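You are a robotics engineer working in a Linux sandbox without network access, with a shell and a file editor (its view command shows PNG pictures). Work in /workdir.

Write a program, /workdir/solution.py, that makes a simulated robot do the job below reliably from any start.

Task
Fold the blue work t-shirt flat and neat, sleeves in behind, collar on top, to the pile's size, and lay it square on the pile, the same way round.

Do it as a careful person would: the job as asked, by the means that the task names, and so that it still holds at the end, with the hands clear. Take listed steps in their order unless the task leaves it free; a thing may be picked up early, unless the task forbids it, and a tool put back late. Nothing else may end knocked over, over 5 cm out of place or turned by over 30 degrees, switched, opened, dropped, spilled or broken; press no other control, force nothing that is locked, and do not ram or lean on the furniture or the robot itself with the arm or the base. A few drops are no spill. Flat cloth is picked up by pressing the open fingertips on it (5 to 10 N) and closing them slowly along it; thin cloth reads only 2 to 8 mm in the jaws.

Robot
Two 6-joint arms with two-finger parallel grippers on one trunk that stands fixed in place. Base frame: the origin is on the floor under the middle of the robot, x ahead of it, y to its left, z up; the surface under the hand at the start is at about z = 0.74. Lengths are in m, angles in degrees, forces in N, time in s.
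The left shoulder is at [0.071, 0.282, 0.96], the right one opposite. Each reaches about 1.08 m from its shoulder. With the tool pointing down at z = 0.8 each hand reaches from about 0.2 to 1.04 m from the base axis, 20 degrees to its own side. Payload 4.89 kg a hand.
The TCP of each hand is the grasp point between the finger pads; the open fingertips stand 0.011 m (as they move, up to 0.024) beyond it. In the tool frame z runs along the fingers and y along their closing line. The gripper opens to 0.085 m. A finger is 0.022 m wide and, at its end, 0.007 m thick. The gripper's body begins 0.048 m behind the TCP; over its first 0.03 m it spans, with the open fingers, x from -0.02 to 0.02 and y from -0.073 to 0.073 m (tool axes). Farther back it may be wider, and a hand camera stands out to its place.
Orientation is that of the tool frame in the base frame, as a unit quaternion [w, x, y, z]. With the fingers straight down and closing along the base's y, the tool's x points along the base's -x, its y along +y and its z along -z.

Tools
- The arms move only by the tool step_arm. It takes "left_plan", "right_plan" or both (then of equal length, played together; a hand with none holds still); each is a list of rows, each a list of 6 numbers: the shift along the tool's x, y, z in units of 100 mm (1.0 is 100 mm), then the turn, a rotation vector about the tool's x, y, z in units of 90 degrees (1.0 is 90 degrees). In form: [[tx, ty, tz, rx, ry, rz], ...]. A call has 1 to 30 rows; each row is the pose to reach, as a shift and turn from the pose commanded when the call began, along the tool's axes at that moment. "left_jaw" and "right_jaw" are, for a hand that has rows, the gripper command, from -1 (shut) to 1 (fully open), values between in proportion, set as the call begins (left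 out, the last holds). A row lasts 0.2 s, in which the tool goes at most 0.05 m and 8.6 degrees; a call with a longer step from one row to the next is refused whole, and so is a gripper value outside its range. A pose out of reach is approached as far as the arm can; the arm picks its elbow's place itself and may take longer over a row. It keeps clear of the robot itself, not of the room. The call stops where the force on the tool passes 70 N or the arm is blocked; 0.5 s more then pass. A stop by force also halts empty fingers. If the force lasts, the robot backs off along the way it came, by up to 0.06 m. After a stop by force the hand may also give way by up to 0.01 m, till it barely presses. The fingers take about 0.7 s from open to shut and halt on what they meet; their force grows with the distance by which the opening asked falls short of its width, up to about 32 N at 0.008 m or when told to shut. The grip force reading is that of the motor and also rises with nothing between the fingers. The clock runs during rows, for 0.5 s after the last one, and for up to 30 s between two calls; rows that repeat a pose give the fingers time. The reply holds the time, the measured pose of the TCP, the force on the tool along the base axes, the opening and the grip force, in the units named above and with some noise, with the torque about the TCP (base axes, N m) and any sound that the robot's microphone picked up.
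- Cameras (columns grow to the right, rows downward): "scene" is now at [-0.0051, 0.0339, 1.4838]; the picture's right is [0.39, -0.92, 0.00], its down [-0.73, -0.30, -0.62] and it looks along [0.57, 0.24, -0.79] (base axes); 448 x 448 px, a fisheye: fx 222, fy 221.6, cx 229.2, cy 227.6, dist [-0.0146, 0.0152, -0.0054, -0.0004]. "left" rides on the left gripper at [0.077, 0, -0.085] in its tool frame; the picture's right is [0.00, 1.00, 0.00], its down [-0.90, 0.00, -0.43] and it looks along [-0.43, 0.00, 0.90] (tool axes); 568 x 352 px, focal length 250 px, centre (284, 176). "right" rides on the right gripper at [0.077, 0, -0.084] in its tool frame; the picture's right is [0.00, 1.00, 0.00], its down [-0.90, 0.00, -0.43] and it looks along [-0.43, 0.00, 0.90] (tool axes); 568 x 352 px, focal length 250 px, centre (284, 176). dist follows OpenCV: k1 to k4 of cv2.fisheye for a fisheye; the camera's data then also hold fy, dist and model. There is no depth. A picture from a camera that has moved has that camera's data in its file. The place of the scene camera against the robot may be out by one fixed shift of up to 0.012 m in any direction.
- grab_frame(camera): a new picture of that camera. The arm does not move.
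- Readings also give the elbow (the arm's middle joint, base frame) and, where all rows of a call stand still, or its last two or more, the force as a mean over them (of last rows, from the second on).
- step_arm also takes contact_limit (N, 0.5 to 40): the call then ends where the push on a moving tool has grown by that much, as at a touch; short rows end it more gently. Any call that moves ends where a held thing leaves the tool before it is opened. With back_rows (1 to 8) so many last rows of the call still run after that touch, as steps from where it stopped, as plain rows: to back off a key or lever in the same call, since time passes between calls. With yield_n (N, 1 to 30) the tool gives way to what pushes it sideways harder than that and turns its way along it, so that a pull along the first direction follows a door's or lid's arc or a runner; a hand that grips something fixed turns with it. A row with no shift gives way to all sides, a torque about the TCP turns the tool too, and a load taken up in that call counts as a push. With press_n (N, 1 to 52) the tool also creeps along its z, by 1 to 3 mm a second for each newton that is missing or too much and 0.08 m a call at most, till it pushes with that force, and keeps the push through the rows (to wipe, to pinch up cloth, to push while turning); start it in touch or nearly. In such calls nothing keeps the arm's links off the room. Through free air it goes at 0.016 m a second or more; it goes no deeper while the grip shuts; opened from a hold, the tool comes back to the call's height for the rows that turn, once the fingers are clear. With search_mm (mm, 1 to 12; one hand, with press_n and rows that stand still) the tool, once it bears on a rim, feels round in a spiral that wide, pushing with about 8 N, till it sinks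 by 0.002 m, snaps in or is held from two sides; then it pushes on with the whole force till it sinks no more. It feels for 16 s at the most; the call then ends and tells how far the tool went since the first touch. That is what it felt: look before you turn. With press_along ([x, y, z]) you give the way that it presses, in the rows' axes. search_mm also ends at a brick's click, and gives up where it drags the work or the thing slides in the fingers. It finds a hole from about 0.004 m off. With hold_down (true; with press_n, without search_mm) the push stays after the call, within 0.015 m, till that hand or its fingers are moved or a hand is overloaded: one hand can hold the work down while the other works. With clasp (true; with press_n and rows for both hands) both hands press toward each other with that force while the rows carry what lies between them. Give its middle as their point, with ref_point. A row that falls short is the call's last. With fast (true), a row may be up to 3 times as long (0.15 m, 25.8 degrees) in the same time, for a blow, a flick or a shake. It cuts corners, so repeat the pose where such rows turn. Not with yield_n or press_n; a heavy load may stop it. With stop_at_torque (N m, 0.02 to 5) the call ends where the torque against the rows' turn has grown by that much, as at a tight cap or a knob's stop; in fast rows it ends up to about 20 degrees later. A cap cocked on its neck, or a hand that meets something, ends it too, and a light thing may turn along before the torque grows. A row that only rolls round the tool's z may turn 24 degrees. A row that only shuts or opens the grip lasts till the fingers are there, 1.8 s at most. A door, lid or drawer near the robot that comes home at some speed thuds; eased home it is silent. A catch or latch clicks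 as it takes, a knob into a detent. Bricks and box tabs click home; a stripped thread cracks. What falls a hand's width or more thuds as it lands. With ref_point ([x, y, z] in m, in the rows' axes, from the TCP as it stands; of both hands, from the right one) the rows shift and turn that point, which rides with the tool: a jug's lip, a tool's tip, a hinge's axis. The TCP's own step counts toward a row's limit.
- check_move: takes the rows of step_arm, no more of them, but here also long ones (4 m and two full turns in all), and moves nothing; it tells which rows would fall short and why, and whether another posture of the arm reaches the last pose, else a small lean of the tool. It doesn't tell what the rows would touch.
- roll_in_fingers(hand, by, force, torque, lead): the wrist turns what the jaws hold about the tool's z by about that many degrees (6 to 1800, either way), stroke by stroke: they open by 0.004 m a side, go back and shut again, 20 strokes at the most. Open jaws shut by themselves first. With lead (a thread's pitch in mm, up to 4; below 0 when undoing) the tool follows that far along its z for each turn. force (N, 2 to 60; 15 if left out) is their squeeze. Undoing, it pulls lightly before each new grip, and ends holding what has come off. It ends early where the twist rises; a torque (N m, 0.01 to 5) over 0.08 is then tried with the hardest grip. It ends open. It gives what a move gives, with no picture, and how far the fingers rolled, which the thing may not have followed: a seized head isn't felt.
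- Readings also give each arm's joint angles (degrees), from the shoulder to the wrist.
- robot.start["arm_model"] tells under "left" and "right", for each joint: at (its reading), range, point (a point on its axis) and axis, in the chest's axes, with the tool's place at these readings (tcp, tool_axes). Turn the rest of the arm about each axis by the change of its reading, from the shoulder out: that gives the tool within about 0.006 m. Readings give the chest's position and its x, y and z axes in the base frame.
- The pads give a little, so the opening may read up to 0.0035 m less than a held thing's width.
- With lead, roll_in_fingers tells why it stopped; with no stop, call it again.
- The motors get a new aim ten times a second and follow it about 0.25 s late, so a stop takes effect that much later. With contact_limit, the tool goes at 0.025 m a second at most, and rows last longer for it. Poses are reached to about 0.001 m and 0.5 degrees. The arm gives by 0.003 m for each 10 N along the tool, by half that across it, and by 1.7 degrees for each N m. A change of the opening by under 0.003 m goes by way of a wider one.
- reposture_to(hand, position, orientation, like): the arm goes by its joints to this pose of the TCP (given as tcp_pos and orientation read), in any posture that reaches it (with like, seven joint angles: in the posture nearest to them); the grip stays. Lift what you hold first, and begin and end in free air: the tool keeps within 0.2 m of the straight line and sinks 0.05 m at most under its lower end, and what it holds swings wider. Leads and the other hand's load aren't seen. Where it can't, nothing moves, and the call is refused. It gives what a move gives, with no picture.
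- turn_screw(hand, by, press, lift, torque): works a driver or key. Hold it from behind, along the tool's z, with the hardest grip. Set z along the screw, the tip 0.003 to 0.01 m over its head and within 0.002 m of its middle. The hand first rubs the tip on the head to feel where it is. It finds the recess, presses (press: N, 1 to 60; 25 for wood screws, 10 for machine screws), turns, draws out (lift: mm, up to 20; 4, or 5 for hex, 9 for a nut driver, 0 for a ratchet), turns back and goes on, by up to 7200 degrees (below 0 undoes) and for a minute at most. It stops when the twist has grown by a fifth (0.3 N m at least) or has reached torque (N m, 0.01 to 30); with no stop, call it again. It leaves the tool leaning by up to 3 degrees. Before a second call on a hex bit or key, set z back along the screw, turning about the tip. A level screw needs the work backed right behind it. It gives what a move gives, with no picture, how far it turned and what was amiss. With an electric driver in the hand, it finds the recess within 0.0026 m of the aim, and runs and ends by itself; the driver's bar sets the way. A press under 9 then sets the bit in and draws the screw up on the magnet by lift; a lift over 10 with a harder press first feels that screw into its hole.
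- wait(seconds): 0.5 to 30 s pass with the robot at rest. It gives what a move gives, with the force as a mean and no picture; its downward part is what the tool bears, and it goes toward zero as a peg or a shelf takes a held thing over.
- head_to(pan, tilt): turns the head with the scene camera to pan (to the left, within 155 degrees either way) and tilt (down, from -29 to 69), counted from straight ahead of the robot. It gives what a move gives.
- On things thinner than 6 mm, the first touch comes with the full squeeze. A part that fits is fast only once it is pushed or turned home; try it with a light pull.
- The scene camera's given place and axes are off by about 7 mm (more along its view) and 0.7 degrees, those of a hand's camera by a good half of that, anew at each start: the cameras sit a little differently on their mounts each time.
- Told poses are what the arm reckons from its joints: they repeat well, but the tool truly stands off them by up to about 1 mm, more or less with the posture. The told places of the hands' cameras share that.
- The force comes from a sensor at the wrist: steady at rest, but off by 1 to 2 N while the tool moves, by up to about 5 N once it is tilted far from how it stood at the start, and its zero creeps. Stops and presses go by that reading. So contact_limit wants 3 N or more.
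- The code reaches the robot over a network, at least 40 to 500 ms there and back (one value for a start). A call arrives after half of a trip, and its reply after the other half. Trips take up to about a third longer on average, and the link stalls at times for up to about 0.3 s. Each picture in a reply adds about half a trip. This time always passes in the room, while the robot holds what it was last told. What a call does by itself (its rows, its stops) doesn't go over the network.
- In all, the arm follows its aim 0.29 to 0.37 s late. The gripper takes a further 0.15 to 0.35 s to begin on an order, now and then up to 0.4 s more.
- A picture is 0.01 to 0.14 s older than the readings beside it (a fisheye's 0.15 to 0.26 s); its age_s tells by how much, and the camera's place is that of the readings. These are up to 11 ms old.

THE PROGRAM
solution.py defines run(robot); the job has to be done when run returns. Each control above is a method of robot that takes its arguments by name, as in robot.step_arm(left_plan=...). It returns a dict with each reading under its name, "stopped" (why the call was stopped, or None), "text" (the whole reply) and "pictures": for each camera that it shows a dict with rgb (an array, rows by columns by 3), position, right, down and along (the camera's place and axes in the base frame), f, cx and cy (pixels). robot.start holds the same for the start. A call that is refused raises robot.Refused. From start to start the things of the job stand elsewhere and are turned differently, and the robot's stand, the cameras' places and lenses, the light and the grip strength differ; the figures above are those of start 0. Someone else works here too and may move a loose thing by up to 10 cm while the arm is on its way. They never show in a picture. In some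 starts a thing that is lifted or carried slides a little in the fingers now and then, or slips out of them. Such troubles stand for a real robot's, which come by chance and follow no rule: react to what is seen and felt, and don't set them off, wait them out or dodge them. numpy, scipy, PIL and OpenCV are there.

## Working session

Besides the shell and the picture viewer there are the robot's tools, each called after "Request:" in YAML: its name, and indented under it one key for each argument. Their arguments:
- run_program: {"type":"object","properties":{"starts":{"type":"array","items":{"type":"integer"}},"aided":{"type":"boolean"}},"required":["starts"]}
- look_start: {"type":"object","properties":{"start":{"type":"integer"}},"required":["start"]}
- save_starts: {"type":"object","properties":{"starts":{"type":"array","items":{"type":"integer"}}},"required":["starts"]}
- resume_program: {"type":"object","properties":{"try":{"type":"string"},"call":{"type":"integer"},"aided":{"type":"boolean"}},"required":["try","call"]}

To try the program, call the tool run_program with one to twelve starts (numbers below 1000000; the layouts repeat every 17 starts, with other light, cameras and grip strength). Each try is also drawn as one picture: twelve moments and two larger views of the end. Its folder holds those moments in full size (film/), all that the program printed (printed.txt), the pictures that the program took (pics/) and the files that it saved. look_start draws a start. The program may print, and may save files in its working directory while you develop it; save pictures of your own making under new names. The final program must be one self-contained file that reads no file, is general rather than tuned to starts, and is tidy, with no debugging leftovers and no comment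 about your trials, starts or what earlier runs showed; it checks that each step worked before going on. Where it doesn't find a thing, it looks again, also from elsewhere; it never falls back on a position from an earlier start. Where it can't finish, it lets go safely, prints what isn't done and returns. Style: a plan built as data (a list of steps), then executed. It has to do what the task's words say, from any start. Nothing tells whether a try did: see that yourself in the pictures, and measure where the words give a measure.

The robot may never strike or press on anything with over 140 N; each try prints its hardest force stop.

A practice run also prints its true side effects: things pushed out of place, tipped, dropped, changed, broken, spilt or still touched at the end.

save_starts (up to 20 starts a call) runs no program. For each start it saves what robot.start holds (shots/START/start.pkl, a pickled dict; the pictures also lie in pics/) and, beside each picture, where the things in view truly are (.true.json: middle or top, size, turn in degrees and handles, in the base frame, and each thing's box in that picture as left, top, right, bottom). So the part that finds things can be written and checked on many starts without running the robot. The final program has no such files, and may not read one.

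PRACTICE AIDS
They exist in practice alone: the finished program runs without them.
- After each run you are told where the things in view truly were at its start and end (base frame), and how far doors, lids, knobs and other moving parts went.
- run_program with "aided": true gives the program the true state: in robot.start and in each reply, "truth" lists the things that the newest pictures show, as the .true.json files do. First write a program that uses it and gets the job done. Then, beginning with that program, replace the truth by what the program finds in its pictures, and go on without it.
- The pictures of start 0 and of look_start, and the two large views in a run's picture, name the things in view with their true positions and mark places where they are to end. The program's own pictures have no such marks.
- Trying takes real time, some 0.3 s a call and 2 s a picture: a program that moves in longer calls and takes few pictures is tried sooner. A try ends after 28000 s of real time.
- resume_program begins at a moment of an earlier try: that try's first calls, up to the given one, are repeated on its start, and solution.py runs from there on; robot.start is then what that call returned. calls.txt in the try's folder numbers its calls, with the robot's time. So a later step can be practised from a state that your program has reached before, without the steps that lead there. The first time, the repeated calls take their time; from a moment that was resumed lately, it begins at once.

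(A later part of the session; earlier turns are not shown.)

```bash
cd /workdir && cat dev/job.py
```

```text
# ---------------------------------------------------------------- the job
SHIRT_LENGTH = 0.66
SLEEVE_REACH = 0.335
LOW = 0.035


class Job:
    """What is known about the work, and the skills that the steps share."""

    def __init__(self, robot):
        self.robot, self.arms = robot, Arms(robot)
        self.table = self.pile = self.view = None
        self.pile_top = TABLE_Z + 0.04
        self.holding = set()
        self.pile_shift, self.pile_turn = np.zeros(2), 0.0

    def picture(self, camera, z=TABLE_Z + 0.005):
        balls = [ball for hand in HANDS if hand != camera for ball in zip(*arm_shape(hand, self.arms.aim[hand])[:2])]
        self.view = View([self.robot.grab_frame(camera=camera)["pictures"][camera]],
                         (self.table.near - 0.06, self.table.right), (self.table.far + 0.03, self.table.left + 0.03),
                         z, balls)
        return self.view

    def look(self, hand, xy, height=0.5, z=TABLE_Z + 0.005):
        """A view round xy from this hand's camera; the other hand steps aside if it is free."""
        place = np.asarray(xy) - [0.16 * height, 0]
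        excess = max(np.linalg.norm(place - arm_base(hand)[:2]) - (0.9 - 0.55 * height), 0)
        out = outward(hand, place)
        ways = {hand: pose(place - excess * out, TABLE_Z + height, 0, np.degrees(np.arctan2(excess, height)) * out)}
        if OTHER[hand] not in self.holding:
            ways[OTHER[hand]] = rest_pose(OTHER[hand])
        self.arms.go({h: [p] for h, p in ways.items()}, 0.6, {hand: FULL_OPEN}, rest=1, fast=True)
        return self.picture(hand, z)

    def shirt(self):
        """The shirt's outline in the newest view."""
        blobs = self.view.blobs(self.view.cloth & ~self.view.area(self.pile.corners(0.03)), 0.012)
        if not blobs:
            raise Missed("the shirt is not in view")
        return self.view.outline(blobs[0])

    def measure_pile(self):
        for _ in range(3):
            pile = find_pile(self.look("right", self.pile.origin, 0.5, self.pile_top - 0.016))
            if pile is not None:
                centred, self.pile = np.linalg.norm(pile.origin - self.pile.origin) < 0.06, pile
                if centred:
                    return
        raise Missed("the pile is not in view")

    def lane(self):
        """The y of the free stretch of table where the shirt is spread."""
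        edge = self.pile.corners()[:, 1].max()
        return min((edge + self.table.left) / 2, edge + 0.4)

    def descend(self, grasps, opening):
        """Sets the open fingertips just over the cloth, if that still lies as it was seen."""
        arms, seen = self.arms, self.view
        over = {hand: p + np.r_[-0.1 * axes_of(p)[:, 2], 0, 0, 0] for hand, p in grasps.items()}
        arms.go({hand: [p] for hand, p in over.items()}, 0.55, dict.fromkeys(grasps, opening), fast=True)
        for hand, p in grasps.items():
            now = self.picture(hand)
            near = now.seen & seen.seen & (np.linalg.norm(now.xy - p[:2], axis=-1) < 0.06)
            if ndimage.binary_erosion(near & (now.cloth != seen.cloth), iterations=5).any():
                raise Missed("the shirt has moved")
        arms.go({hand: [moved(p, z=p[2] + 0.015)] for hand, p in grasps.items()}, rest=2)

    def pinch(self, spots, opening=0.035, strict=3.0, turn=0.0):
        """Presses the open fingertips on the cloth at each hand's (place, closing direction) and shuts them."""
        arms = self.arms
        grasps, cost = choose_grasps(self.table, spots, arms.aim, strict, turn)
        if not np.isfinite(cost):
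            raise Trouble("the cloth lies out of reach")
        self.descend(grasps, opening)
        idle = {hand: arms.force(hand)[2] for hand in grasps}
        for _ in range(5):
            arms.go({hand: [p] for hand, p in grasps.items()}, 0.04)
            pushes = {hand: arms.force(hand)[2] - idle[hand] for hand in grasps}
            if all(4 < push < 11 for push in pushes.values()):
                break
            for hand, push in pushes.items():
                grasps[hand][2] += np.clip(0.0003 * (push - 7), -0.002, 0.006)
        arms.grip(grasps, 0, press_n=7.0)
        self.holding |= set(grasps)
        if min(arms.width(hand) for hand in grasps) < 0.001:
            self.release(grasps)
            raise Missed("the fingers shut on nothing")

    def release(self, hands, opening=0.04):
        self.arms.grip(hands, opening)
        self.holding -= set(hands)
        self.arms.go({hand: [moved(self.arms.aim[hand], z=self.arms.aim[hand][2] + 0.08)] for hand in hands})

    def held_line(self):
        """The middle between the hands, the heading square to their line, and their distance."""
        left, right = (self.arms.aim[hand][:2] for hand in HANDS)
        return (left + right) / 2, wrap(heading(left - right) - 90), np.linalg.norm(left - right)

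    def carry(self, stops, **options):
        """Both hands carry the cloth between them through stops of (middle, heading, distance, height)."""
        before = self.held_line()[1]
        self.arms.go({hand: [pose(Frame(middle, angle).at(0, SIDE[hand] * width / 2), TABLE_Z + height,
                                  self.arms.aim[hand][3] + angle - before)
                             for middle, angle, width, height in stops] for hand in HANDS}, **options)

    def tighten(self, pull):
        """Parts the hands till the cloth between them pulls so much harder. Returns their distance."""
        arms = self.arms
        apart = np.r_[direction(self.held_line()[1] + 90), 0, 0, 0, 0]
        slack = None
        while self.held_line()[2] < 0.73:
            tension = (arms.force("right") - arms.force("left")) @ apart[:3] / 2
            slack = tension if slack is None else slack
            if tension - slack > pull:
                break
            step = self.held_line()[2] * np.clip(0.035 * (slack + pull - tension), 0.02, 0.075)
            arms.go({hand: [arms.aim[hand] + SIDE[hand] * step / 2 * apart] for hand in HANDS})
        return self.held_line()[2]


def rest_pose(hand):
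    return pose((0.45, 0.45 * SIDE[hand]), TABLE_Z + 0.4)


def farthest_x(y, width, reach):
    """How far ahead both hands get when they stand so far apart round y."""
    return min(arm_base(hand)[0] + np.sqrt(reach ** 2 - (y + SIDE[hand] * width / 2 - arm_base(hand)[1]) ** 2)
               for hand in HANDS)


def survey(job):
    arms = job.arms
    over = job.held_line()[0]
    for pan in (0, -25, 25):
        job.robot.head_to(pan=pan + heading(over), tilt=48)
        job.table = arms.table = find_table(job.robot.grab_frame(camera="scene")["pictures"]["scene"], over)
        job.pile = find_pile(job.picture("scene", job.pile_top)) or find_pile(job.picture("right", job.pile_top))
        if job.pile is not None:
            return job.measure_pile()
    raise Missed("the pile is not in view")


def take_corner(job):
    job.picture("scene")
    job.look("left", find_tip(job.shirt(), (-1, 0)).at(0.04), 0.35)
    tip = find_tip(job.shirt(), (-1, 0.2))
    job.pinch({"left": (tip.at(0.014), tip.angle + 90)}, 0.04, 1.0)


def lift(job):
    held = job.arms.aim["left"]
    over = (np.clip(job.table.near + 0.2, 0.55, 0.7), job.lane() - 0.1)
    job.arms.go({"left": [pose(held, TABLE_Z + 0.36, held[3]), pose(over, TABLE_Z + 0.84, held[3])]})


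def first_fold_x(table):
    return max(table.near + 0.33, 0.76)


def handy_shift(table, pile):
    """The least shift and turn of the pile that bring it, and the work beside it, within reach of the two hands."""
    shifts = np.stack(np.meshgrid(*[np.arange(-0.3, 0.301, 0.01)] * 2), -1).reshape(-1, 2) @ pile.axes
    turns = (0, 5, 10, 15, 20)
    corners = np.array([Frame(pile.origin, pile.angle + turn, pile.size).corners() + shifts[:, None] for turn in turns])
    edge = corners[..., 1].max(-1)
    cross_fold = np.dstack([np.full(edge.shape, first_fold_x(table) - 0.02), edge + 0.31])
    lacks = [np.linalg.norm(corners[:, :, 0] - arm_base("left")[:2], axis=-1) - 1.0,
             np.linalg.norm(cross_fold - arm_base("right")[:2], axis=-1) - 0.98,
             0.8 - (table.left - edge), 0.02 - table.inside(corners).min(-1)]
    costs = 300 * np.sum(np.maximum(lacks, 0) ** 2, 0) + np.abs(shifts @ pile.axes.T).sum(1) + 0.015 * np.c_[list(turns)]
    turn, shift = np.unravel_index(costs.argmin(), costs.shape)
    return shifts[shift], turns[turn]


def slide_pile(job, shift, turn):
    """Draws the pile along with the open fingertips pressed lightly on its top."""
    arms, before = job.arms, job.pile
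    arms.go({"right": [pose(before.origin, job.pile_top + 0.05)]}, 0.5, fast=True)
    way_down = [pose(before.origin, z) for z in np.arange(job.pile_top + 0.05, TABLE_Z + 0.02, -0.003)]
    if not arms.play({"right": way_down}, contact_limit=4):
        raise Missed("the pile is not under the hand")
    arms.play({"right": [moved(arms.aim["right"], before.origin + shift * part, turn=turn * part)
                         for part in np.linspace(-0.2, 1, 24).clip(0)]}, press_n=8.0)
    arms.go({"right": [moved(arms.aim["right"], z=job.pile_top + 0.06)]})
    job.pile = Frame(before.origin + shift, before.angle, before.size)
    job.measure_pile()
    job.pile_shift += job.pile.origin - before.origin
    job.pile_turn += job.pile.angle - before.angle


def make_room(job):
    if np.linalg.norm(handy_shift(job.table, job.pile)[0]) > 0.025:
        job.measure_pile()
        slide_pile(job, *handy_shift(job.table, job.pile))


def push_pile(job, axis, shift, turn):
    """Pushes the pile along one of its axes with the open fingertips, low on its side, and steers it round."""
    def at_side(part, gap, height):
        way = np.sign(shift) * direction(pile.angle + 90 * axis + turn * part)
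        place = pile.origin + shift * part * pile.axes[axis] - way * (pile.size[axis] / 2 + 0.013 + gap)
        return pose(place, TABLE_Z + height, wrap(pile.angle + 90 * axis, 180) + turn * part, 15 * way)

    pile = job.pile
    job.arms.go({"right": [at_side(0, 0.035, 0.15), at_side(0, 0.03, 0.02)]})
    job.arms.go({"right": [at_side(0, 0, 0.02), at_side(1, 0, 0.02)]}, 0.08)
    job.arms.go({"right": [at_side(1, 0.04, 0.02)]})
    job.arms.go({"right": [at_side(1, 0.04, 0.15)]})
    job.pile = Frame(pile.origin + shift * pile.axes[axis], pile.angle, pile.size)


def restore_pile(job):
    job.measure_pile()
    for _ in range(4):
        before = job.pile
        way = -job.pile_shift @ before.axes.T
        axis = np.abs(way).argmax()
        if abs(way[axis]) < 0.02:
            return
        push_pile(job, axis, way[axis], np.clip(-job.pile_turn, *80 * abs(way[axis]) * np.array([-1, 1])))
        job.measure_pile()
        job.pile_shift += job.pile.origin - before.origin
        job.pile_turn += job.pile.angle - before.angle
    raise Trouble("the pile is not back in its place")


def trail(job):
    held, y = job.arms.aim["left"], job.lane()
    job.arms.go({"left": [pose((held[0], y + across), TABLE_Z + height, held[3])
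                          for across, height in ((-0.2, 0.84), (-0.1, 0.74), (0.25, 0.41))],
                 "right": [rest_pose("right")] * 3})


def take_lowest(job):
    job.look("right", job.arms.aim["left"][:2] - [0, 0.47], 0.33)
    tip = find_tip(job.shirt(), (0, -1))
    job.pinch({"right": (tip.at(0.016), tip.angle + 90)}, 0.04, 0.3)


def spread(job):
    """Pulls the cloth taut between the hands and draws it over the table, away from the robot."""
    y, width = job.lane(), np.clip(job.held_line()[2], 0.4, 0.6)
    first = max(job.table.near + 0.04, 0.38)
    job.carry([((first + 0.1, y), 0, width, 0.45), ((first, y), 0, width, 0.6)], rest=2)
    width = job.tighten(1.4)
    last = min(first + 0.56, job.table.far - 0.11, farthest_x(y, width, 1.0))
    job.carry([((last, y), 0, width, max(0.6 - (last - first), 0.06)), ((last, y), 0, width, 0.05)])


def open_out(job):
    """Changes the hold to the corner that trails and spreads the shirt anew, until its hem lies open."""
    for hand in ("left", "right", "right", "left", "left", "right", "right"):
        if len(job.holding) == 1:
            take_trailing(job, *set(HANDS) - job.holding)
        spread(job)
        job.picture("scene")
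        if find_hem(job.shirt())[1] < 0.012:
            return job.release(HANDS)
        job.release([hand], 0.05)
    raise Trouble("the hem does not come to lie open")


def take_trailing(job, hand):
    toward = (-1, 0.45 * SIDE[hand])
    job.picture("scene")
    job.look(hand, find_tip(job.shirt(), toward).at(0.04), 0.33)
    tip = find_tip(job.shirt(), toward)
    job.pinch({hand: (tip.at(0.016), tip.angle + 90)}, 0.04, 0.3)


def take_hem(job):
    job.look("left", (max(job.table.near + 0.18, 0.52), job.lane()), 0.45)
    hem, misfit, width = find_hem(job.shirt())
    if misfit > 0.012:
        raise Trouble("the hem does not lie open")
    job.pinch({hand: (hem.at(hem.extent(job.shirt(), 0, across)[0] + 0.016, across), hem.angle + 90)
               for hand, across in (("left", width / 2 - 0.024), ("right", 0.024 - width / 2))})


def lay_face_up(job):
    width = job.held_line()[2] + 0.025
    y = max(job.pile.corners()[:, 1].max() + 0.08, -0.1) + width / 2
    first = min(job.table.far - 0.08, farthest_x(y, width, 0.925))
    last = max(first - SHIRT_LENGTH, 0.32)
    top = SHIRT_LENGTH + 0.06
    job.carry([((job.held_line()[0][0] + 0.08, y), 0, width, 0.25), ((first, y), 0, width, top)], rest=3)
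    job.carry([((last, y), 0, width, top - (first - last) - 0.02)])
    job.release(["left"])
    job.arms.go({"right": [np.r_[job.arms.aim["right"][:4], 0, 35]]})


def take_shoulder(job):
    hem = job.arms.aim["right"]
    job.look("left", (hem[0] + 0.45, hem[1] + 0.15), 0.45)
    neck, misfit = match(job.shirt(), neck_pattern(0.18), 0)
    if misfit > 0.008 or not printed(job.view)[job.view.area(job.shirt())].any():
        raise Trouble("the shirt does not lie face up")
    across = -job.pile.size[1] / 2 - 0.005
    spot = neck.at(neck.extent(job.shirt(), 0, across)[1] - 0.02, across)
    job.pinch({"left": (spot, heading(spot - hem[:2]) + 90)}, turn=90)


def lay_sideways(job, pull=2.0):
    """The hands hold one fold line; laid down sideways, the shirt comes to lie on that side's sleeve."""
    middle, angle, _ = job.held_line()
    width, top = SHIRT_LENGTH - 0.08, SLEEVE_REACH + job.pile.size[1] / 2 + 0.03
    x, y = first_fold_x(job.table), max(job.pile.corners()[:, 1].max() + 0.06 + width / 2, 0.05)
    job.carry([((middle + (0.45, y)) / 2, angle * 0.8, width, 0.3), ((0.42, y), 0, width, top)], rest=3)
    width = job.tighten(pull)
    job.carry([((x - top + 0.03, y), 0, width, top)], rest=2)
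    job.carry([((x - 0.04, y), 0, width, 0.05), ((x, y), 0, width, LOW)])
    job.robot.grab_frame(camera="scene")  #DEV
    job.carry([((x, y), 0, SHIRT_LENGTH - 0.07, LOW)])


def move_in_on_hem(job):
    corner = job.arms.aim["right"][:2]
    job.release(["right"])
    job.look("right", corner - [0.06, -0.05], 0.25)
    line = Frame(corner, 84)
    across = 0.235 - 0.024 - job.pile.size[1] / 2 - 0.005
    job.pinch({"right": (line.at(line.extent(job.shirt(), 0, across)[0] + 0.016, across), line.angle + 90)})


def fold_first_side(job):
    lay_sideways(job, V['pull'])
    job.release(HANDS)


def strip_frame(job):
    """Looks at the shirt as it lies sideways. The frame runs along the folded far edge, from the collar's tips."""
    job.look("left", (first_fold_x(job.table) - 0.17, job.lane()), 0.52)
    outline = job.shirt()
    frame = Frame(outline.mean(0), 90)
    ends = np.percentile(frame.local(outline)[:, 0], [0, 100]) + [0.08, -0.12]
    along = np.linspace(*ends, 20)
    slope, offset = np.polyfit(along, [frame.extent(outline, 1, at)[0] for at in along], 1)
    frame = Frame(frame.at(0, offset), 90 + np.degrees(np.arctan(slope)))
    return Frame(frame.at(frame.local(outline)[:, 0].max()), frame.angle), outline


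def take_second_side(job):
    strip, outline = strip_frame(job)
    across = job.pile.size[1] + 0.004
    hem, shoulder = strip.extent(outline, 0, across) + [0.016, -0.02]
    job.pinch({"left": (strip.at(shoulder, across), strip.angle + 90), "right": (strip.at(hem, across), strip.angle + 90)})


def fold_second_side(job):
    middle, angle, span = job.held_line()
    line = Frame(middle, angle)
    job.carry([(line.at(0.01), angle, span, 0.06)], rest=3)
    width = job.tighten(V['pull'])
    for stops, rest in (((0.09, 0.2), (0.17, 0.235)), 2), (((0.025, 0.055), (-0.005, LOW)), 0):
        job.carry([(line.at(shift), angle, width, height) for shift, height in stops], speed=0.2, rest=rest)
        job.robot.grab_frame(camera="scene")  #DEV
    job.carry([(line.at(-0.005), angle, span + 0.005, LOW)])
    job.release(HANDS)


def take_cross_fold(job):
    job.measure_pile()
    strip, outline = strip_frame(job)
    along = -job.pile.size[0] - 0.005
    far, near = strip.extent(outline, 1, along) + [0.02, -0.02]
    job.pinch({"left": (strip.at(along, near), strip.angle + V['xc']), "right": (strip.at(along, far), strip.angle + V['xc'])}, V['xo'], turn=-90)


def lay_on_pile(job):
    """Both halves hang from the cross fold; drawn over the pile from its collar end, the hem half goes underneath."""
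    middle, angle, width = job.held_line()
    pile, base = job.pile, job.pile_top - TABLE_Z
    half, top = pile.size[0] / 2, base + pile.size[0] + 0.05
    job.carry([(middle, angle, width, 0.08)], rest=3)
    width = job.tighten(V['xpull']) - 0.005
    job.carry([((min(middle[0], 0.68), middle[1]), angle, width + 0.005, top)])
    job.robot.grab_frame(camera="scene")  #DEV
    job.carry([(pile.at(half + 0.01), pile.angle, width + 0.005, top)], speed=0.2, rest=3)
    job.robot.grab_frame(camera="scene")  #DEV
    job.carry([(pile.at(0.035 - half), pile.angle, width + 0.005, base + 0.07),
               (pile.at(0.005 - half), pile.angle, width + 0.005, base + LOW)], speed=0.2)
    job.robot.grab_frame(camera="scene")  #DEV
    job.release(HANDS)


def inspect(job):
    job.look("right", job.pile.origin, 0.4, job.pile_top + 0.01)
    job.robot.grab_frame(camera="scene")  #DEV


PLAN = [
    ("find the table and the pile", survey),
    ("pinch a corner of the shirt", take_corner),
    ("let the shirt hang out", lift),
    ("bring the pile within reach of both hands", make_room),
    ("trail the shirt over the table", trail),
    ("pinch the corner that hung lowest", take_lowest),
    ("open the shirt out", open_out),
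    ("pinch the hem", take_hem),
    ("lay the shirt out face up", lay_face_up),
    ("pinch the shoulder on the first fold line", take_shoulder),
    ("turn the shirt sideways", lay_sideways),
    ("pinch the hem on the first fold line", move_in_on_hem),
    ("fold the first side in behind", fold_first_side),
    ("pinch the second fold line", take_second_side),
    ("fold the second side in behind", fold_second_side),
    ("pinch the cross fold", take_cross_fold),
    ("fold the shirt onto the pile", lay_on_pile),
    ("check the folded shirt", inspect),
    ("push the pile back to its place", restore_pile),
]
```

Request:
resume_program:
  try: "018_start11"
  call: 128
  aided: true

```text
start 11: the program ran to its end; ended at 222 s after 11 calls; force stops 0; side effects: work tee is still touched; picture: runs/019_start11/film.png
truly, at the start (base frame, m): blue work t-shirt middle [0.564, 0.065, 0.781], its own corners (two of the hem, then the upper outer ends) [[0.436, 0.127, 0.742], [0.567, 0.083, 0.741], [0.469, 0.001, 0.743], [0.506, 0.153, 0.741]], the middle of its top edge [0.701, 0.038, 0.749], 13% lying open; folded work t-shirt middle [0.608, -0.291, 0.769], turned -89.0 degrees; folded work t-shirt middle [0.614, -0.299, 0.749], turned -92.0 degrees
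truly, at the end (base frame, m): blue work t-shirt middle [0.628, 0.373, 0.863], its own corners (two of the hem, then the upper outer ends) [[0.556, 0.258, 0.742], [0.719, 0.316, 0.75], [0.754, 0.383, 0.741], [0.576, 0.335, 0.76]], the middle of its top edge [0.603, 0.509, 0.742], 22% lying open
10 FAIL fold the shirt onto the pile Trouble('the arms find no free way') ['carry', 'go']
```

```bash
cd /workdir && cat dev/core.py
```

```text
import numpy as np
import cv2
from scipy import ndimage
from scipy.spatial.transform import Rotation

HANDS = ("left", "right")
OTHER = {"left": "right", "right": "left"}
SIDE = {"left": 1.0, "right": -1.0}
DOWN = np.diag([-1.0, 1.0, -1.0])
UP = np.array([0.0, 0.0, 1.0])
FULL_OPEN = 0.085
TABLE_Z = 0.74
PINCH_Z = TABLE_Z + 0.0245
MAST = np.array([-0.05, 0.0])
LEANS = np.array([(out, across) for out in range(-40, 111, 10) for across in range(-40, 41, 10)], float)


class Trouble(Exception):
    """A step did not work."""


class Missed(Trouble):
    """A step did not work, but it can simply be tried again."""


def unit(v):
    return np.asarray(v, float) / (np.linalg.norm(v, axis=-1, keepdims=True) + 1e-12)


def heading(v):
    return np.degrees(np.arctan2(v[1], v[0]))


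def direction(degrees):
    return np.stack([np.cos(np.radians(degrees)), np.sin(np.radians(degrees))], -1)


def wrap(degrees, period=360.0):
    return (degrees + period / 2) % period - period / 2


# ---------------------------------------------------------------- arms
# A pose is [x, y, z, spin, lean_x, lean_y]: the downward tool is spun about the
# vertical, then its tip leans along the lean vector (degrees).

def pose(xy, z, spin=0.0, lean=(0.0, 0.0)):
    return np.array([xy[0], xy[1], z, spin, lean[0], lean[1]], float)


def moved(p, xy=None, z=None, turn=0.0):
    """The pose p at another place, turned about the vertical."""
    lean = np.hypot(p[4], p[5]) * direction(heading(p[4:]) + turn)
    return pose(p if xy is None else xy, p[2] if z is None else z, p[3] + turn, lean)


def axes_of(poses):
    flat = np.reshape(poses, (-1, 6))
    zero = np.zeros(len(flat))
    lean = Rotation.from_rotvec(np.c_[flat[:, 5], -flat[:, 4], zero], degrees=True)
    spin = Rotation.from_rotvec(np.c_[zero, zero, flat[:, 3]], degrees=True)
    return (lean.as_matrix() @ spin.as_matrix() @ DOWN).reshape(np.shape(poses)[:-1] + (3, 3))


def arm_base(hand):
    return np.array([0.06, 0.42 * SIDE[hand], 0.96])


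def arm_shape(hand, poses):
    """Balls (middles, radii) that cover the arm, and how well the joints allow the poses."""
    side, base, axes = SIDE[hand], arm_base(hand), axes_of(poses)
    tcp, x, y, z = poses[..., :3], axes[..., 0], axes[..., 1], axes[..., 2]
    wrist3 = tcp - 0.242 * z
    out = wrist3 - base
    radius = np.hypot(out[..., 0], out[..., 1])
    turn = np.arctan2(out[..., 1], out[..., 0]) + side * np.arcsin(0.134 / np.maximum(radius, 0.134))
    ahead = np.stack([np.cos(turn), np.sin(turn), 0 * turn], -1)
    across = np.cross(UP, ahead)
    link = np.cross(z, across)
    wrist2 = wrist3 - 0.1 * unit(link)
    wrist1 = wrist2 + side * 0.127 * across
    far, high = np.sum((wrist2 - base) * ahead, -1), wrist2[..., 2] - base[2]
    span = np.hypot(far, high)
    rise = np.arctan2(high, far) + np.arccos(np.clip((span ** 2 + 0.425 ** 2 - 0.392 ** 2) / (0.85 * span), -1, 1))
    elbow = base + 0.425 * (np.cos(rise)[..., None] * ahead + np.sin(rise)[..., None] * UP)
    inward = -side * 0.138 * across
    balls = [(base + inward + (elbow - base) * k / 4, 0.06) for k in range(5)]
    balls += [(elbow + (wrist1 - elbow) * k / 4, 0.055 if k in (0, 4) else 0.045) for k in range(5)]
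    balls += [(wrist2, 0.055), (wrist3, 0.055), (tcp - 0.16 * z, 0.045), (tcp - 0.1 * z, 0.045),
              (tcp - 0.06 * z + 0.04 * y, 0.027), (tcp - 0.06 * z - 0.04 * y, 0.027),
              (tcp + 0.08 * x - 0.092 * z, 0.028), (tcp, 0.015)]
    middles, radii = np.stack([b[0] for b in balls], -2), np.array([b[1] for b in balls])
    roll = np.degrees(np.arccos(np.clip(-np.sum(unit(link) * x, -1), -1, 1)))
    own = ball_gap(middles[..., :5, :], radii[:5], middles[..., 12:, :], radii[12:])
    mast = np.min(np.linalg.norm(middles[..., :2] - MAST, axis=-1) - radii, axis=-1)
    ease = np.min([0.808 - span, span - 0.16, radius - 0.22, (166 - roll) / 100, own - 0.02, mast - 0.1,
                   np.linalg.norm(link, axis=-1) - 0.4], axis=0)
    return middles, radii, ease


def ball_gap(a, a_radii, b, b_radii):
    apart = np.sqrt(np.abs(np.sum(a * a, -1)[..., None] + np.sum(b * b, -1)[..., None, :] - 2 * a @ b.swapaxes(-1, -2)))
    return np.min(apart - a_radii[:, None] - b_radii, axis=(-1, -2))


def arms_gap(poses):
    return ball_gap(*arm_shape("left", poses["left"])[:2], *arm_shape("right", poses["right"])[:2])


class Table:
    """The table top; walls stand along its far and left edges."""

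    def __init__(self, near=0.0, far=2.0, right=-2.0, left=2.0):
        self.near, self.far, self.right, self.left = near, far, right, left

    def inside(self, xy):
        x, y = np.moveaxis(np.asarray(xy), -1, 0)[:2]
        return np.min([x - self.near, self.far - x, y - self.right, self.left - y], axis=0)

    def ease(self, hand, poses):
        """Positive where the arm reaches the poses, clear of the table, what lies on it and the walls."""
        middles, radii, ease = arm_shape(hand, poses)
        room = np.min([self.far - middles[..., 0], self.left - middles[..., 1],
                       middles[..., 2] - TABLE_Z - 0.06 * (np.arange(len(radii)) < 12)], axis=0) - radii
        return np.minimum(ease, room.min(-1))

    def strain(self, hand, poses, other, slack=0.0):
        """By how much the poses are out of reach or too near the room or the other arm."""
        gap = arms_gap({hand: poses, OTHER[hand]: other})
        return np.maximum(slack / 4 - self.ease(hand, poses), 0) + np.maximum(0.03 + slack - gap, 0)

    def leaned(self, hand, path, other):
        """The path with as little and as even a lean added as keeps it free of strain."""
        out = outward(hand, path)
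        frames = np.stack([out, out[:, ::-1] * [-1, 1]], 1)
        tries = np.repeat(path[:, None], len(LEANS), 1)
        tries[..., 4:] += LEANS @ frames
        costs = self.strain(hand, tries, other[:, None], 0.02)
        costs = 2e3 * costs + 1e6 * costs ** 2 + np.linalg.norm(LEANS, axis=1) / 10
        costs[-1] *= 8
        change = np.sum((LEANS[:, None] - LEANS) ** 2, -1) / 30
        total, links = np.where(np.any(LEANS, 1), np.inf, 0), []
        for cost in costs[1:]:
            links.append((total + change).argmin(1))
            total = (total + change).min(1) + cost
        picks = [total.argmin()]
        for link in links[::-1]:
            picks.insert(0, link[picks[0]])
        best = tries[np.arange(len(path)), picks]
        allowed = self.strain(hand, best, other, 0.01)
        for _ in range(6):
            trial = best.copy()
            trial[1:-1] = (path + ndimage.uniform_filter1d(best - path, 3, axis=0))[1:-1]
            fine = self.strain(hand, trial, other, 0.01) <= allowed
            best[fine] = trial[fine]
        return best

    def trace(self, stops, moving):
        """Closely spaced poses through each hand's stops, leaned where needed, and the worst strain left."""
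        marks = np.r_[0, np.cumsum(np.floor(row_counts(stops, 0.03, 10.0)) + 1)]
        paths = {hand: resample(stops[hand], marks, np.arange(marks[-1] + 1)) for hand in HANDS}
        for hand in [*moving] * len(moving):
            if self.strain(hand, paths[hand], paths[OTHER[hand]])[1:].any():
                paths[hand] = self.leaned(hand, paths[hand], paths[OTHER[hand]])
        strain = np.max([self.strain(hand, paths[hand], paths[OTHER[hand]]) for hand in moving], axis=0)
        return {hand: paths[hand] for hand in moving}, strain.max() - strain[0]


def outward(hand, poses):
    return unit(np.asarray(poses)[..., :2] - arm_base(hand)[:2])


class Arms:
    """Moves the hands along ways given in the base frame."""

    def __init__(self, robot):
        self.robot, self.now, self.table = robot, robot.start, Table()
        self.aim = {hand: self.measured(hand) for hand in HANDS}

    def measured(self, hand):
        w, x, y, z = self.now[hand + "_orientation"]
        axes, place = Rotation.from_quat([x, y, z, w]).as_matrix(), self.now[hand + "_tcp_pos"]
        lean = np.degrees(np.arccos(np.clip(-axes[2, 2], -1, 1))) * unit(axes[:2, 2])
        spun = DOWN @ axes_of(pose(place, 0, 0, lean)).T @ axes @ DOWN
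        ahead = heading(outward(hand, place)) + 10 * SIDE[hand]
        return pose(place, place[2], ahead + wrap(heading(spun[:, 0]) - ahead), lean)

    def force(self, hand):
        return np.array(self.now[hand + "_ft_force"])

    def width(self, hand):
        return self.now[hand + "_width"]

    def play(self, rows, jaws=None, **options):
        """Runs one pose a row. Returns why the arms stopped, or None."""
        for first in range(0, len(next(iter(rows.values()))), 30):
            call = dict(options)
            for hand, path in rows.items():
                part, axes = np.array(path[first:first + 30]), axes_of(self.aim[hand])
                shifts = (part[:, :3] - self.aim[hand][:3]) @ axes * 10
                turns = Rotation.from_matrix(axes.T @ axes_of(part)).as_rotvec(degrees=True) / 90
                call[hand + "_plan"] = np.c_[shifts, turns].tolist()
                if jaws and hand in jaws:
                    call[hand + "_jaw"] = float(np.clip(2 * jaws[hand] / FULL_OPEN - 1, -1, 1))
            self.now = self.robot.step_arm(**call)
            for hand, path in rows.items():
                asked, reached = path[first:first + 30][-1], self.measured(hand)
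                exact = not (self.now["stopped"] or "press_n" in options)
                near = np.linalg.norm(asked[:3] - reached[:3]) < 0.01 and np.abs(asked[3:] - reached[3:]).max() < 4
                self.aim[hand] = np.array(asked) if exact and near else reached
            if self.now["stopped"]:
                return self.now["stopped"]
        return None

    def trace(self, ways):
        count = len(next(iter(ways.values())))
        stops = {hand: np.array([self.aim[hand], *ways.get(hand, [self.aim[hand]] * count)]) for hand in HANDS}
        return self.table.trace(stops, sorted(ways, reverse=True))

    def go(self, ways, speed=0.24, jaws=None, rest=0, fast=False):
        """Moves each hand through its waypoints, the hands in step."""
        paths, strain = self.trace(ways)
        if strain > 0.008:
            raise Trouble("the arms find no free way")
        marks = np.r_[0, np.cumsum(row_counts(paths, speed * 0.2, 20.0 if fast else 8.0))]
        at = np.r_[np.linspace(0, marks[-1], int(marks[-1]) + 2)[1:], [marks[-1]] * rest]
        rows = {hand: resample(path, marks, at) for hand, path in paths.items()}
        stopped = self.play(rows, jaws, **({"fast": True} if fast else {}))
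        if stopped and "left the tool" in stopped and min(self.width(hand) for hand in HANDS) > 0.02:
            return self.go({hand: way[-1:] for hand, way in ways.items()}, speed, jaws, rest, fast)
        if stopped:
            raise Trouble(stopped)
        for hand, path in paths.items():
            if np.linalg.norm(path[-1, :3] - self.measured(hand)[:3]) > 0.02:
                raise Trouble(f"the {hand} hand fell short of its aim")

    def grip(self, hands, opening, rows=1, **options):
        self.play({hand: [self.aim[hand]] * rows for hand in hands}, dict.fromkeys(hands, opening), **options)


def row_counts(paths, step, turn):
    """How many rows each stretch of the paths takes."""
    steps = [np.diff(path, axis=0) for path in paths.values()]
    return np.max([np.maximum(np.linalg.norm(s[:, :3], axis=1) / step,
                              1.1 * np.linalg.norm(s[:, 3:], axis=1) / turn) for s in steps], axis=0)


def resample(points, marks, at):
    return np.stack([np.interp(at, marks, column) for column in np.transpose(points)], -1)


def grasp_choices(table, hand, xy, closing, strict, turn):
    """Poses that set both fingertips down at xy and leave room for the turn to come; the cheapest first."""
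    ahead = heading(outward(hand, xy))
    spin, tilt = (g.ravel() for g in np.meshgrid(ahead + wrap(closing + 90 + np.arange(0, 360, 10.0) - ahead),
                                                 [0, 10, 20, 28, 35, 40, -10, -20, -30, -40]))
    poses = np.c_[np.tile([xy[0], xy[1], PINCH_Z], (len(spin), 1)), spin, tilt[:, None] * direction(spin)]
    twist = np.maximum(np.abs(spin - ahead), np.abs(spin + 0.7 * turn - ahead))
    cost = strict * np.abs(wrap(spin + 90 - closing, 180)) + np.abs(tilt) + 0.1 * twist
    cost[(table.ease(hand, poses) < 0) | (twist > 125)] = np.inf
    best = np.argsort(cost)[:60]
    return poses[best], cost[best]


def choose_grasps(table, spots, standing, strict=1.0, turn=0.0):
    """A pose for each hand's (place, closing direction) with the arms clear of each other, and the cost."""
    found = {hand: grasp_choices(table, hand, *spots[hand], strict, turn) if hand in spots
             else (standing[hand][None], np.zeros(1)) for hand in HANDS}
    (left, left_cost), (right, right_cost) = found["left"], found["right"]
    gap = arms_gap({"left": left[:, None], "right": right[None]})
    cost = np.where(gap > 0.03, left_cost[:, None] + right_cost + 500 * np.maximum(0.08 - gap, 0), np.inf)
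    picks = dict(zip(HANDS, np.unravel_index(cost.argmin(), cost.shape)))
    return {hand: found[hand][0][picks[hand]] for hand in spots}, cost.min()
```

```bash
cd /workdir && cat dev/vis.py dev/find.py dev/dbg.py dev/e11.py; cat dev/pk.py dev/top.py dev/crop.py dev/lg.sh
```

```text
# ---------------------------------------------------------------- seeing
CELL = 0.0025
NECK = np.array([(-0.016, 0.001), (-0.011, 0.04), (0.0, 0.075), (-0.013, 0.09), (-0.04, 0.15), (-0.06, 0.19)])


def project(camera, points):
    """Pixels of points in the base frame; those behind the camera fall outside the picture."""
    offset = np.asarray(points, float) - camera["position"]
    x, y, z = (offset @ np.asarray(camera[axis]) for axis in ("right", "down", "along"))
    scale = 1 / np.maximum(z, 1e-6)
    if camera.get("model") == "fisheye":
        angle = np.arctan2(np.hypot(x, y), z)
        scale = angle * np.polyval([*camera["dist"][::-1], 1], angle ** 2) / (np.hypot(x, y) + 1e-12)
        scale = np.where(angle < 1.1, scale, 1e6)
    return np.stack([camera["cx"] + camera["f"] * scale * x,
                     camera["cy"] + camera.get("fy", camera["f"]) * scale * y], -1)


class View:
    """Pictures laid out as a map of a level plane; the first picture that shows a cell gives its colour."""

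    def __init__(self, cameras, low, high, z, balls=()):
        self.low, self.z = np.array(low, float), z
        self.xy = np.stack(np.meshgrid(*(np.arange(a, b, CELL) for a, b in zip(low, high)), indexing="ij"), -1)
        self.seen = np.zeros(self.xy.shape[:2], bool)
        self.rgb = np.ones(self.seen.shape + (3,), np.float32)
        points = np.dstack([self.xy, np.full(self.seen.shape, z)])
        for camera in cameras:
            pixels = np.clip(project(camera, points), -9, 9999).astype(np.float32)
            rgb, free = balanced(camera)
            new = (cv2.remap(free, pixels, None, cv2.INTER_LINEAR) > 0.99) & ~self.seen
            rays = unit(points - camera["position"])
            for middle, radius in balls:
                offset = middle - camera["position"]
                new &= rays @ offset < np.sqrt(max(offset @ offset - (radius + 0.015) ** 2, 0))
            self.rgb[new] = cv2.remap(rgb, pixels, None, cv2.INTER_LINEAR)[new]
            self.seen |= new
        self.cloth = ndimage.binary_opening(blueness(cv2.GaussianBlur(self.rgb, (0, 0), 0.7)) > 0.14)

    def cells(self, xy):
        return (np.asarray(xy) - self.low) / CELL

    def sample(self, field, xy):
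        return ndimage.map_coordinates(field.astype(np.float32), np.moveaxis(self.cells(xy), -1, 0),
                                       order=1, mode="nearest")

    def area(self, polygon):
        corners = np.round(self.cells(polygon)[:, ::-1]).astype(np.int32)
        return cv2.fillPoly(np.zeros(self.seen.shape, np.uint8), [corners], 1) > 0

    def blobs(self, mask, least=0.004):
        """The connected parts of the mask, holes filled, the largest first."""
        labels = ndimage.label(mask)[0]
        sizes = np.bincount(labels.ravel()) * CELL ** 2
        return [ndimage.binary_fill_holes(labels == k) for k in np.argsort(-sizes) if k and sizes[k] > least]

    def outline(self, blob):
        """Evenly spaced points anticlockwise round the blob."""
        contour = max(cv2.findContours(blob.astype(np.uint8), cv2.RETR_EXTERNAL, cv2.CHAIN_APPROX_NONE)[0], key=len)
        ring = ndimage.gaussian_filter1d(self.low + CELL * contour[:, 0, ::-1], 1.0, axis=0, mode="wrap")
        return spaced(np.vstack([ring, ring[:1]]))


def spaced(line):
    marks = np.r_[0, np.cumsum(np.linalg.norm(np.diff(line, axis=0), axis=1))]
    return resample(line, marks, np.arange(0, marks[-1], CELL))


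def blueness(rgb):
    return (rgb[..., 2] - rgb[..., 0]) / (rgb[..., 2] + rgb[..., 0] + 0.05)


def balanced(camera):
    """The picture scaled so that its light grey is white, and where the fingers leave it free."""
    rgb = camera["rgb"].astype(np.float32)
    red = rgb[..., 0]
    rgb /= np.median(rgb[red >= np.percentile(red, 80)], axis=0)
    free = np.ones(red.shape, np.float32)
    if camera.get("model") != "fisheye":
        smooth = cv2.GaussianBlur(rgb, (0, 0), 1.5)
        labels = ndimage.label((smooth[..., 2] < 0.3) & (blueness(smooth) < 0.15))[0]
        fingers = np.isin(labels, labels[-1][labels[-1] > 0])
        fingers[:int(camera["cy"] + 0.12 * camera["f"])] = False
        free[ndimage.binary_dilation(fingers, iterations=12)] = 0
    return rgb, free


class Frame:
    """Level axes on a shirt: the first runs toward the collar, the second to the left of that."""

    def __init__(self, origin, angle, size=None):
        self.origin, self.angle, self.size = np.array(origin, float), angle, size
        self.axes = direction(np.array([angle, angle + 90.0]))

    def at(self, along, across=0.0):
        return self.origin + np.array([along, across]) @ self.axes

    def local(self, xy):
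        return (xy - self.origin) @ self.axes.T

    def corners(self, margin=0.0):
        return self.origin + np.array([(1, 1), (-1, 1), (-1, -1), (1, -1)]) * (self.size / 2 + margin) @ self.axes

    def extent(self, outline, axis, at):
        """Where the outline crosses the line that runs along this axis at that place on the other."""
        local = self.local(outline)
        crossings = local[np.abs(local[:, 1 - axis] - at) < 1.5 * CELL, axis]
        if len(crossings) == 0:
            raise Trouble("the shirt has an unexpected shape")
        return np.array([crossings.min(), crossings.max()])


def find_table(camera, over):
    """The edges of the light top that lies under the given point."""
    view = View([camera], (0.0, over[1] - 1.3), (1.7, over[1] + 1.3), TABLE_Z)
    light = np.log(view.rgb[..., 0] + 0.3)
    usable = ndimage.binary_erosion(view.seen & ~view.cloth, iterations=8)
    lines = (view.xy[:, 0, 0], view.xy[0, :, 1])
    edges = [over[0] + np.array([-0.2, 0.2]), over[1] + np.array([-0.45, 0.45])]
    for axis in (0, 1, 0):
        step = ndimage.gaussian_filter(light, 3, order=(1 - axis, axis)) * usable
        within = (lines[1 - axis] > edges[1 - axis][0]) & (lines[1 - axis] < edges[1 - axis][1])
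        step = np.median(np.compress(within, step, 1 - axis), 1 - axis)
        low = lines[axis][np.argmax(step * (lines[axis] < over[axis] + 0.15))]
        edges[axis] = low, lines[axis][np.argmin(step * (lines[axis] > max(low + 0.4, over[axis])))]
    return Table(*edges[0], *edges[1])


def boxed(outline, angle):
    """The rectangle that the outline's sides follow, near the given angle."""
    frame = Frame(outline.mean(0), angle)
    along = np.linspace(-0.3, 0.3, 15) * np.ptp(frame.local(outline)[:, 0])
    middles = np.array([frame.extent(outline, 1, at).mean() for at in along])
    frame = Frame(frame.origin, angle + np.degrees(np.median((middles[7:] - middles[:8]) / (along[7] - along[0]))))
    sides = np.median([frame.extent(outline, 1, at) for at in along], axis=0)
    ends = np.array([frame.extent(outline, 0, sides.mean() + k * np.ptp(sides)) for k in np.linspace(-0.35, 0.35, 29)])
    ends = np.array([np.median(ends[:, 0]), ends[:, 1].max()])
    return Frame(frame.at(ends.mean(), sides.mean()), frame.angle, np.array([np.ptp(ends), np.ptp(sides)]))


def find_pile(view):
    """The widest stretch of cloth without creases, as a rectangle that points to its collar."""
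    blue = cv2.GaussianBlur(view.rgb[..., 2], (0, 0), 1.0)
    smooth = view.cloth & (blue > 0.75 * ndimage.grey_closing(blue, 11))
    depths = [ndimage.distance_transform_edt(blob) * CELL for blob in view.blobs(smooth | printed(view), 0.04)]
    if not depths:
        return None
    depth = max(depths, key=np.max)
    core = view.blobs(depth > 0.6 * depth.max(), 0)[0]
    middle, size, angle = cv2.minAreaRect(view.xy[core].astype(np.float32))
    box = view.area(Frame(middle, angle, np.array(size)).corners(0.6 * depth.max() + 0.02))
    outline = view.outline(view.blobs(box & view.cloth, 0)[0])
    neck, misfit = match(outline, neck_pattern(0.125))
    return boxed(outline, neck.angle + wrap(angle - neck.angle, 90))


def printed(view):
    """The light lettering on the cloth."""
    red = cv2.GaussianBlur(view.rgb[..., 0], (0, 0), 1.0)
    inner = ndimage.binary_erosion(ndimage.binary_fill_holes(view.cloth), iterations=6)
    return inner & (red > 1.6 * ndimage.median_filter(red, 21))


def match(outline, pattern, facing=None):
    """Where a stretch of the outline best follows the pattern, and the mean misfit there."""
    ring, shape = outline @ [1, 1j], pattern @ [1, 1j]
    stretches = ring[(np.arange(len(ring))[:, None] + np.arange(len(shape))) % len(ring)]
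    turns = np.exp(1j * np.angle(stretches @ np.conj(shape - shape.mean())))
    rests = stretches - turns[:, None] * shape
    misfits = rests.std(1) + (facing is not None and np.abs(wrap(np.angle(turns, deg=True) - facing)) > 40)
    best = misfits.argmin()
    origin = rests[best].mean()
    return Frame((origin.real, origin.imag), np.angle(turns[best], deg=True)), misfits[best]


def neck_pattern(right, left=None):
    """The outline of a crew neck and its shoulders, so far to each side; the origin is between the collar's tips."""
    line = spaced(np.vstack([NECK[::-1] * [1, -1], NECK]))
    return line[(line[:, 1] > -right) & (line[:, 1] < (left or right))]


def find_hem(outline):
    """The middle of a straight edge between two square corners, and its width."""
    fits = [(*match(outline, spaced([(0.12, w / 2), (0, w / 2), (0, -w / 2), (0.12, -w / 2)]), 0), w)
            for w in np.arange(0.40, 0.54, 0.005)]
    return min(fits, key=lambda fit: fit[1])


def find_tip(outline, toward):
    """The point of cloth that reaches farthest that way, with the first axis leading into the cloth."""
    k = np.argmax(outline @ unit(toward))
    near = np.take(outline, k + np.arange(-20, 21), axis=0, mode="wrap")
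    return Frame(outline[k], heading(unit(near.mean(0) - outline[k]) + 0.5 * direction(heading(near[-1] - near[0]) + 90)))

import time as _time
np.set_printoptions(precision=3,suppress=True,linewidth=300)
class Spy:
    """dev only: logs calls to a file"""
    def __init__(self, robot):
        self._r=robot; self.start=robot.start; self.Refused=robot.Refused; self._t=_time.time(); self.last=robot.start; self._n=0
        self._f=open("log.txt","w")
    def note(self,*a): print(*a,file=self._f,flush=True)
    def __getattr__(self,name):
        def call(**kw):
            o=getattr(self._r,name)(**kw); self._n+=1
            self.last=o={**self.last,**o}
            odd=[l for l in o['text'].split('\n') if not l.startswith(('time','left_','right_','left joints','right joints','chest','head','pictures'))]
            k={a:(len(b) if a.endswith('plan') else (round(b,2) if isinstance(b,float) else b)) for a,b in kw.items()}
            t=self.truth() if name=='grab_frame' else None
            self.note(f"{self._n} [{_time.time()-self._t:.0f}r {o['time']:.1f}s] {name} {k}", *[f"{h[0]}:{np.round(o[h+'_tcp_pos'],3).tolist()} F{o[h+'_ft_force']} w{o[h+'_width']}" for h in HANDS if h+'_plan' in kw], *odd, (t['own_corners'],t['neck'],t['lies_open'],t['top_z']) if t and 'own_corners' in t else (t or ''))
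            return o
        return call
    def truth(self):
        for t in self.last.get("truth", []) or []:
            if t["name"].startswith("blue work"): return t

LAY=[(0.838, -0.392, 0.519, 0.7), (0.765, -0.476, 0.435, 0.612), (0.487, -0.538, 0.183, 0.54), (0.745, -0.392, 0.439, 0.684), (0.869, -0.297, 0.543, 0.812), (0.527, -0.293, 0.263, 0.696), (0.514, -0.379, 0.251, 0.704), (0.862, -0.406, 0.507, 0.7), (0.856, -0.039, 0.559, 0.948), (0.836, -0.277, 0.471, 0.748), (0.491, -0.289, 0.235, 0.724), (0.608, -0.291, 0.327, 0.7), (0.709, -0.379, 0.415, 0.592), (0.777, -0.33, 0.443, 0.692), (0.502, -0.54, 0.183, 0.576), (0.512, -0.346, 0.255, 0.7), (0.845, -0.133, 0.491, 0.856)]

def run(robot):
    import traceback
    robot=Spy(robot); job=Job(robot); plan=PLAN
    if RESUME:
        name,T,P,H=RESUME; plan=PLAN[[n for n,_ in PLAN].index(name):]
        job.table=job.arms.table=Table(*T); job.pile=Frame(P[:2],P[2],np.array(P[3:])); job.holding=set(H)
    for name,step in plan:
        for k in range(3):
            robot.note("##",name)
            if job.pile: robot.note("@",robot._n,repr((name,[round(float(v),4) for v in vars(job.table).values()],np.round([*job.pile.origin,job.pile.angle,*job.pile.size],4).tolist(),list(job.holding))))
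            try:
                step(job)
                if step is survey: V.update(VARS.get(int(np.argmin([np.hypot(*(l[:2]-job.pile.origin-0.005))+0.3*abs(l[3]-job.table.left) for l in LAY])),{})); print(V)
                break
            except Exception as e:
                print(robot._n,"FAIL",name,repr(e)[:100],[f.name for f in traceback.extract_tb(e.__traceback__)][2:])
                if not isinstance(e,Missed) or k==2:
                    robot.grab_frame(camera="scene"); return
    print("done",robot._n)
# pk.py "step words" camera index runs... : picture files of a step
import sys,re,glob,os
def pics(run):
    step='';out=[]
    for l in open(f'/workdir/runs/{run}/log.txt'):
        if l.startswith('##'): step=l[3:].strip()
        m=re.match(r"(\d+) .* grab_frame \{'camera': '(\w+)'",l)
        if m: out.append((step,m.group(2),int(m.group(1))))
    fs=sorted(f for f in glob.glob(f'/workdir/runs/{run}/pics/*.png') if not os.path.basename(f).startswith('000'))[-len(out):]
    return [(s,c,n,f[9:]) for (s,c,n),f in zip(out,fs)]
if __name__=='__main__':
    runs=[os.path.basename(r) for a in sys.argv[2:] for r in sorted(glob.glob('/workdir/runs/'+a))]
    for spec in sys.argv[1].split(','):
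        w,cam,k=spec.split(':')
        for r in runs:
            L=[f for s,c,n,f in pics(r) if w in s and c[0]==cam]
            try: print(*(L if k=='*' else [L[int(k)]]))
            except IndexError: pass
import sys,json,re; sys.path.insert(0,'/workdir/dev')
from util import *
# top.py cols res files : ortho views of the table's left 1.3 m with 10 cm ticks
L=json.load(open('/workdir/dev/layouts.json'))
cols=int(sys.argv[1]); res=float(sys.argv[2]); ims=[]
import os; wd=float(os.environ.get('WD',0.95)); Z=float(os.environ.get('Z',0.745))
for f in sys.argv[3:]:
    l=L[str(int(re.search(r'start(\d+)',f).group(1))%17)]
    x0,x1,y1=l['x0']-0.06,l['x0']+0.79,l['yL']+0.02-float(os.environ.get('OFF',0))
    o=ortho(loadpic(f),Z,x0,x1,y1-wd,y1,res)[:int(.845/res),:int((wd-.005)/res)].copy()
    for x in np.arange(0,1.41,0.1):
        cv2.putText(o,f'{x:.1f}',(0,int((x1-x)/res)+3),0,0.3,(255,0,0))
        for y in np.arange(-1,1.21,0.1): cv2.circle(o,(int((y1-y)/res),int((x1-x)/res)),1,(255,0,0),-1)
    for y in np.arange(-1,1.21,0.2): cv2.putText(o,f'{y:.1f}',(int((y1-y)/res)-8,o.shape[0]-2),0,0.3,(255,0,0))
    cv2.putText(o,f.replace('runs/','').replace('pics/','')[:-4],(25,10),0,0.38,(255,255,0))
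    ims.append(o)
while len(ims)%cols: ims.append(0*ims[0])
Image.fromarray(np.vstack([np.hstack(ims[k:k+cols]) for k in range(0,len(ims),cols)])).save('/tmp/a.png')
import sys,json,re,os; sys.path.insert(0,'/workdir/dev')
from util import *
# crop.py cols height files: scene pictures cropped round the table, hand pictures whole
cols=int(sys.argv[1]); H=int(sys.argv[2]); ims=[]; W=int(H*1.3)
b=[int(v) for v in os.environ.get('B','90,40,390,290').split(',')]
for f in sys.argv[3:]:
    o=np.array(Image.open(f).convert('RGB'))
    o=o[b[1]:b[3],b[0]:b[2]] if 'scene' in f else o[:,55:-55]
    o=cv2.resize(o,(W,H),interpolation=cv2.INTER_CUBIC)
    cv2.putText(o,f.replace('runs/','').replace('pics/','')[:-4],(2,10),0,0.38,(255,0,0)); ims.append(o)
while len(ims)%cols: ims.append(0*ims[0])
Image.fromarray(np.vstack([np.hstack(ims[k:k+cols]) for k in range(0,len(ims),cols)])).save('/tmp/a.png')
cut -c1-${W:-230} /workdir/runs/$1/log.txt | sed "s/_plan//g; s/step_arm//; s/'//g; s/, /,/g; s/0\././g; s/array//g; s/left/l/g; s/right/r/g;s/fast: True/F/"
```

```bash
cd /workdir && W=220 sh dev/lg.sh 019_start11; ls runs/019_start11/pics
```

```text
## pinch the cross fold
@ 0 (pinch the cross fold,[.31,1.0625,-.6995,.6905],[.596,-.2942,-.0253,.3619,.2755],[])
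1 [3r 207.2s]  {F,r: 6,l: 6,l_jaw: 1.0} l:[.507,.251,1.26] F[-.6,.1,-.2] w.0851 r:[.448,-.45,1.141] F[.2,.0,-.8] w.0403 
2 [4r 207.2s] grab_frame {camera: l} taken ([[.528,-.132,.742],[.698,-.099,.748],[.589,.396,.741],[.652,.381,.745]],[.601,.533,.742],.55,.769)
3 [6r 209.8s]  {F,r: 7,r_jaw: .18,l: 7,l_jaw: .18} l:[.521,.186,.864] F[.3,1.0,-.8] w.0505 r:[.706,.18,.864] F[.0,-1.0,.0] w.0505 
4 [7r 209.8s] grab_frame {camera: l} taken ([[.528,-.132,.742],[.698,-.099,.748],[.589,.396,.741],[.652,.381,.745]],[.601,.533,.742],.55,.769)
5 [7r 209.8s] grab_frame {camera: r} taken ([[.528,-.132,.742],[.698,-.099,.748],[.589,.396,.741],[.652,.381,.745]],[.601,.533,.742],.55,.769)
6 [12r 211.7s]  {r: 4,l: 4} l:[.538,.186,.78] F[.4,.3,.3] w.0505 r:[.707,.18,.779] F[-.5,.2,-.3] w.0505 
7 [20r 212.8s]  {r: 2,l: 2} l:[.538,.186,.767] F[-2.5,1.1,7.0] w.0508 r:[.707,.18,.766] F[.2,-1.4,4.0] w.0505 
8 [65r 218.5s]  {press_n: 7.0,l: 1,l_jaw: -1.0,r: 1,r_jaw: -1.0} l:[.538,.185,.771] F[1.5,1.0,7.9] w.0063 r:[.707,.181,.768] F[1.3,-.7,7.0] w.004 
## fold the shirt onto the pile
@ 8 (fold the shirt onto the pile,[.31,1.0625,-.6995,.6905],[.606,-.303,-5.0,.36,.277],[r,l])
9 [87r 221.2s]  {r: 10,l: 10} l:[.538,.355,1.038] F[2.1,1.1,-1.1] w.0053 r:[.718,.351,1.034] F[-1.6,.3,-1.1] w.0036 
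10 [89r 221.2s] grab_frame {camera: scene} taken ([[.556,.258,.742],[.719,.316,.75],[.755,.384,.741],[.581,.35,.759]],[.603,.509,.742],.22,1.035)
11 [91r 221.2s] grab_frame {camera: scene} taken ([[.556,.258,.742],[.719,.316,.75],[.755,.384,.741],[.578,.336,.76]],[.603,.509,.742],.22,1.035)
159_left.json
159_left.png
161_left.json
161_left.png
162_right.json
162_right.png
168_scene.json
168_scene.png
169_scene.json
169_scene.png
```

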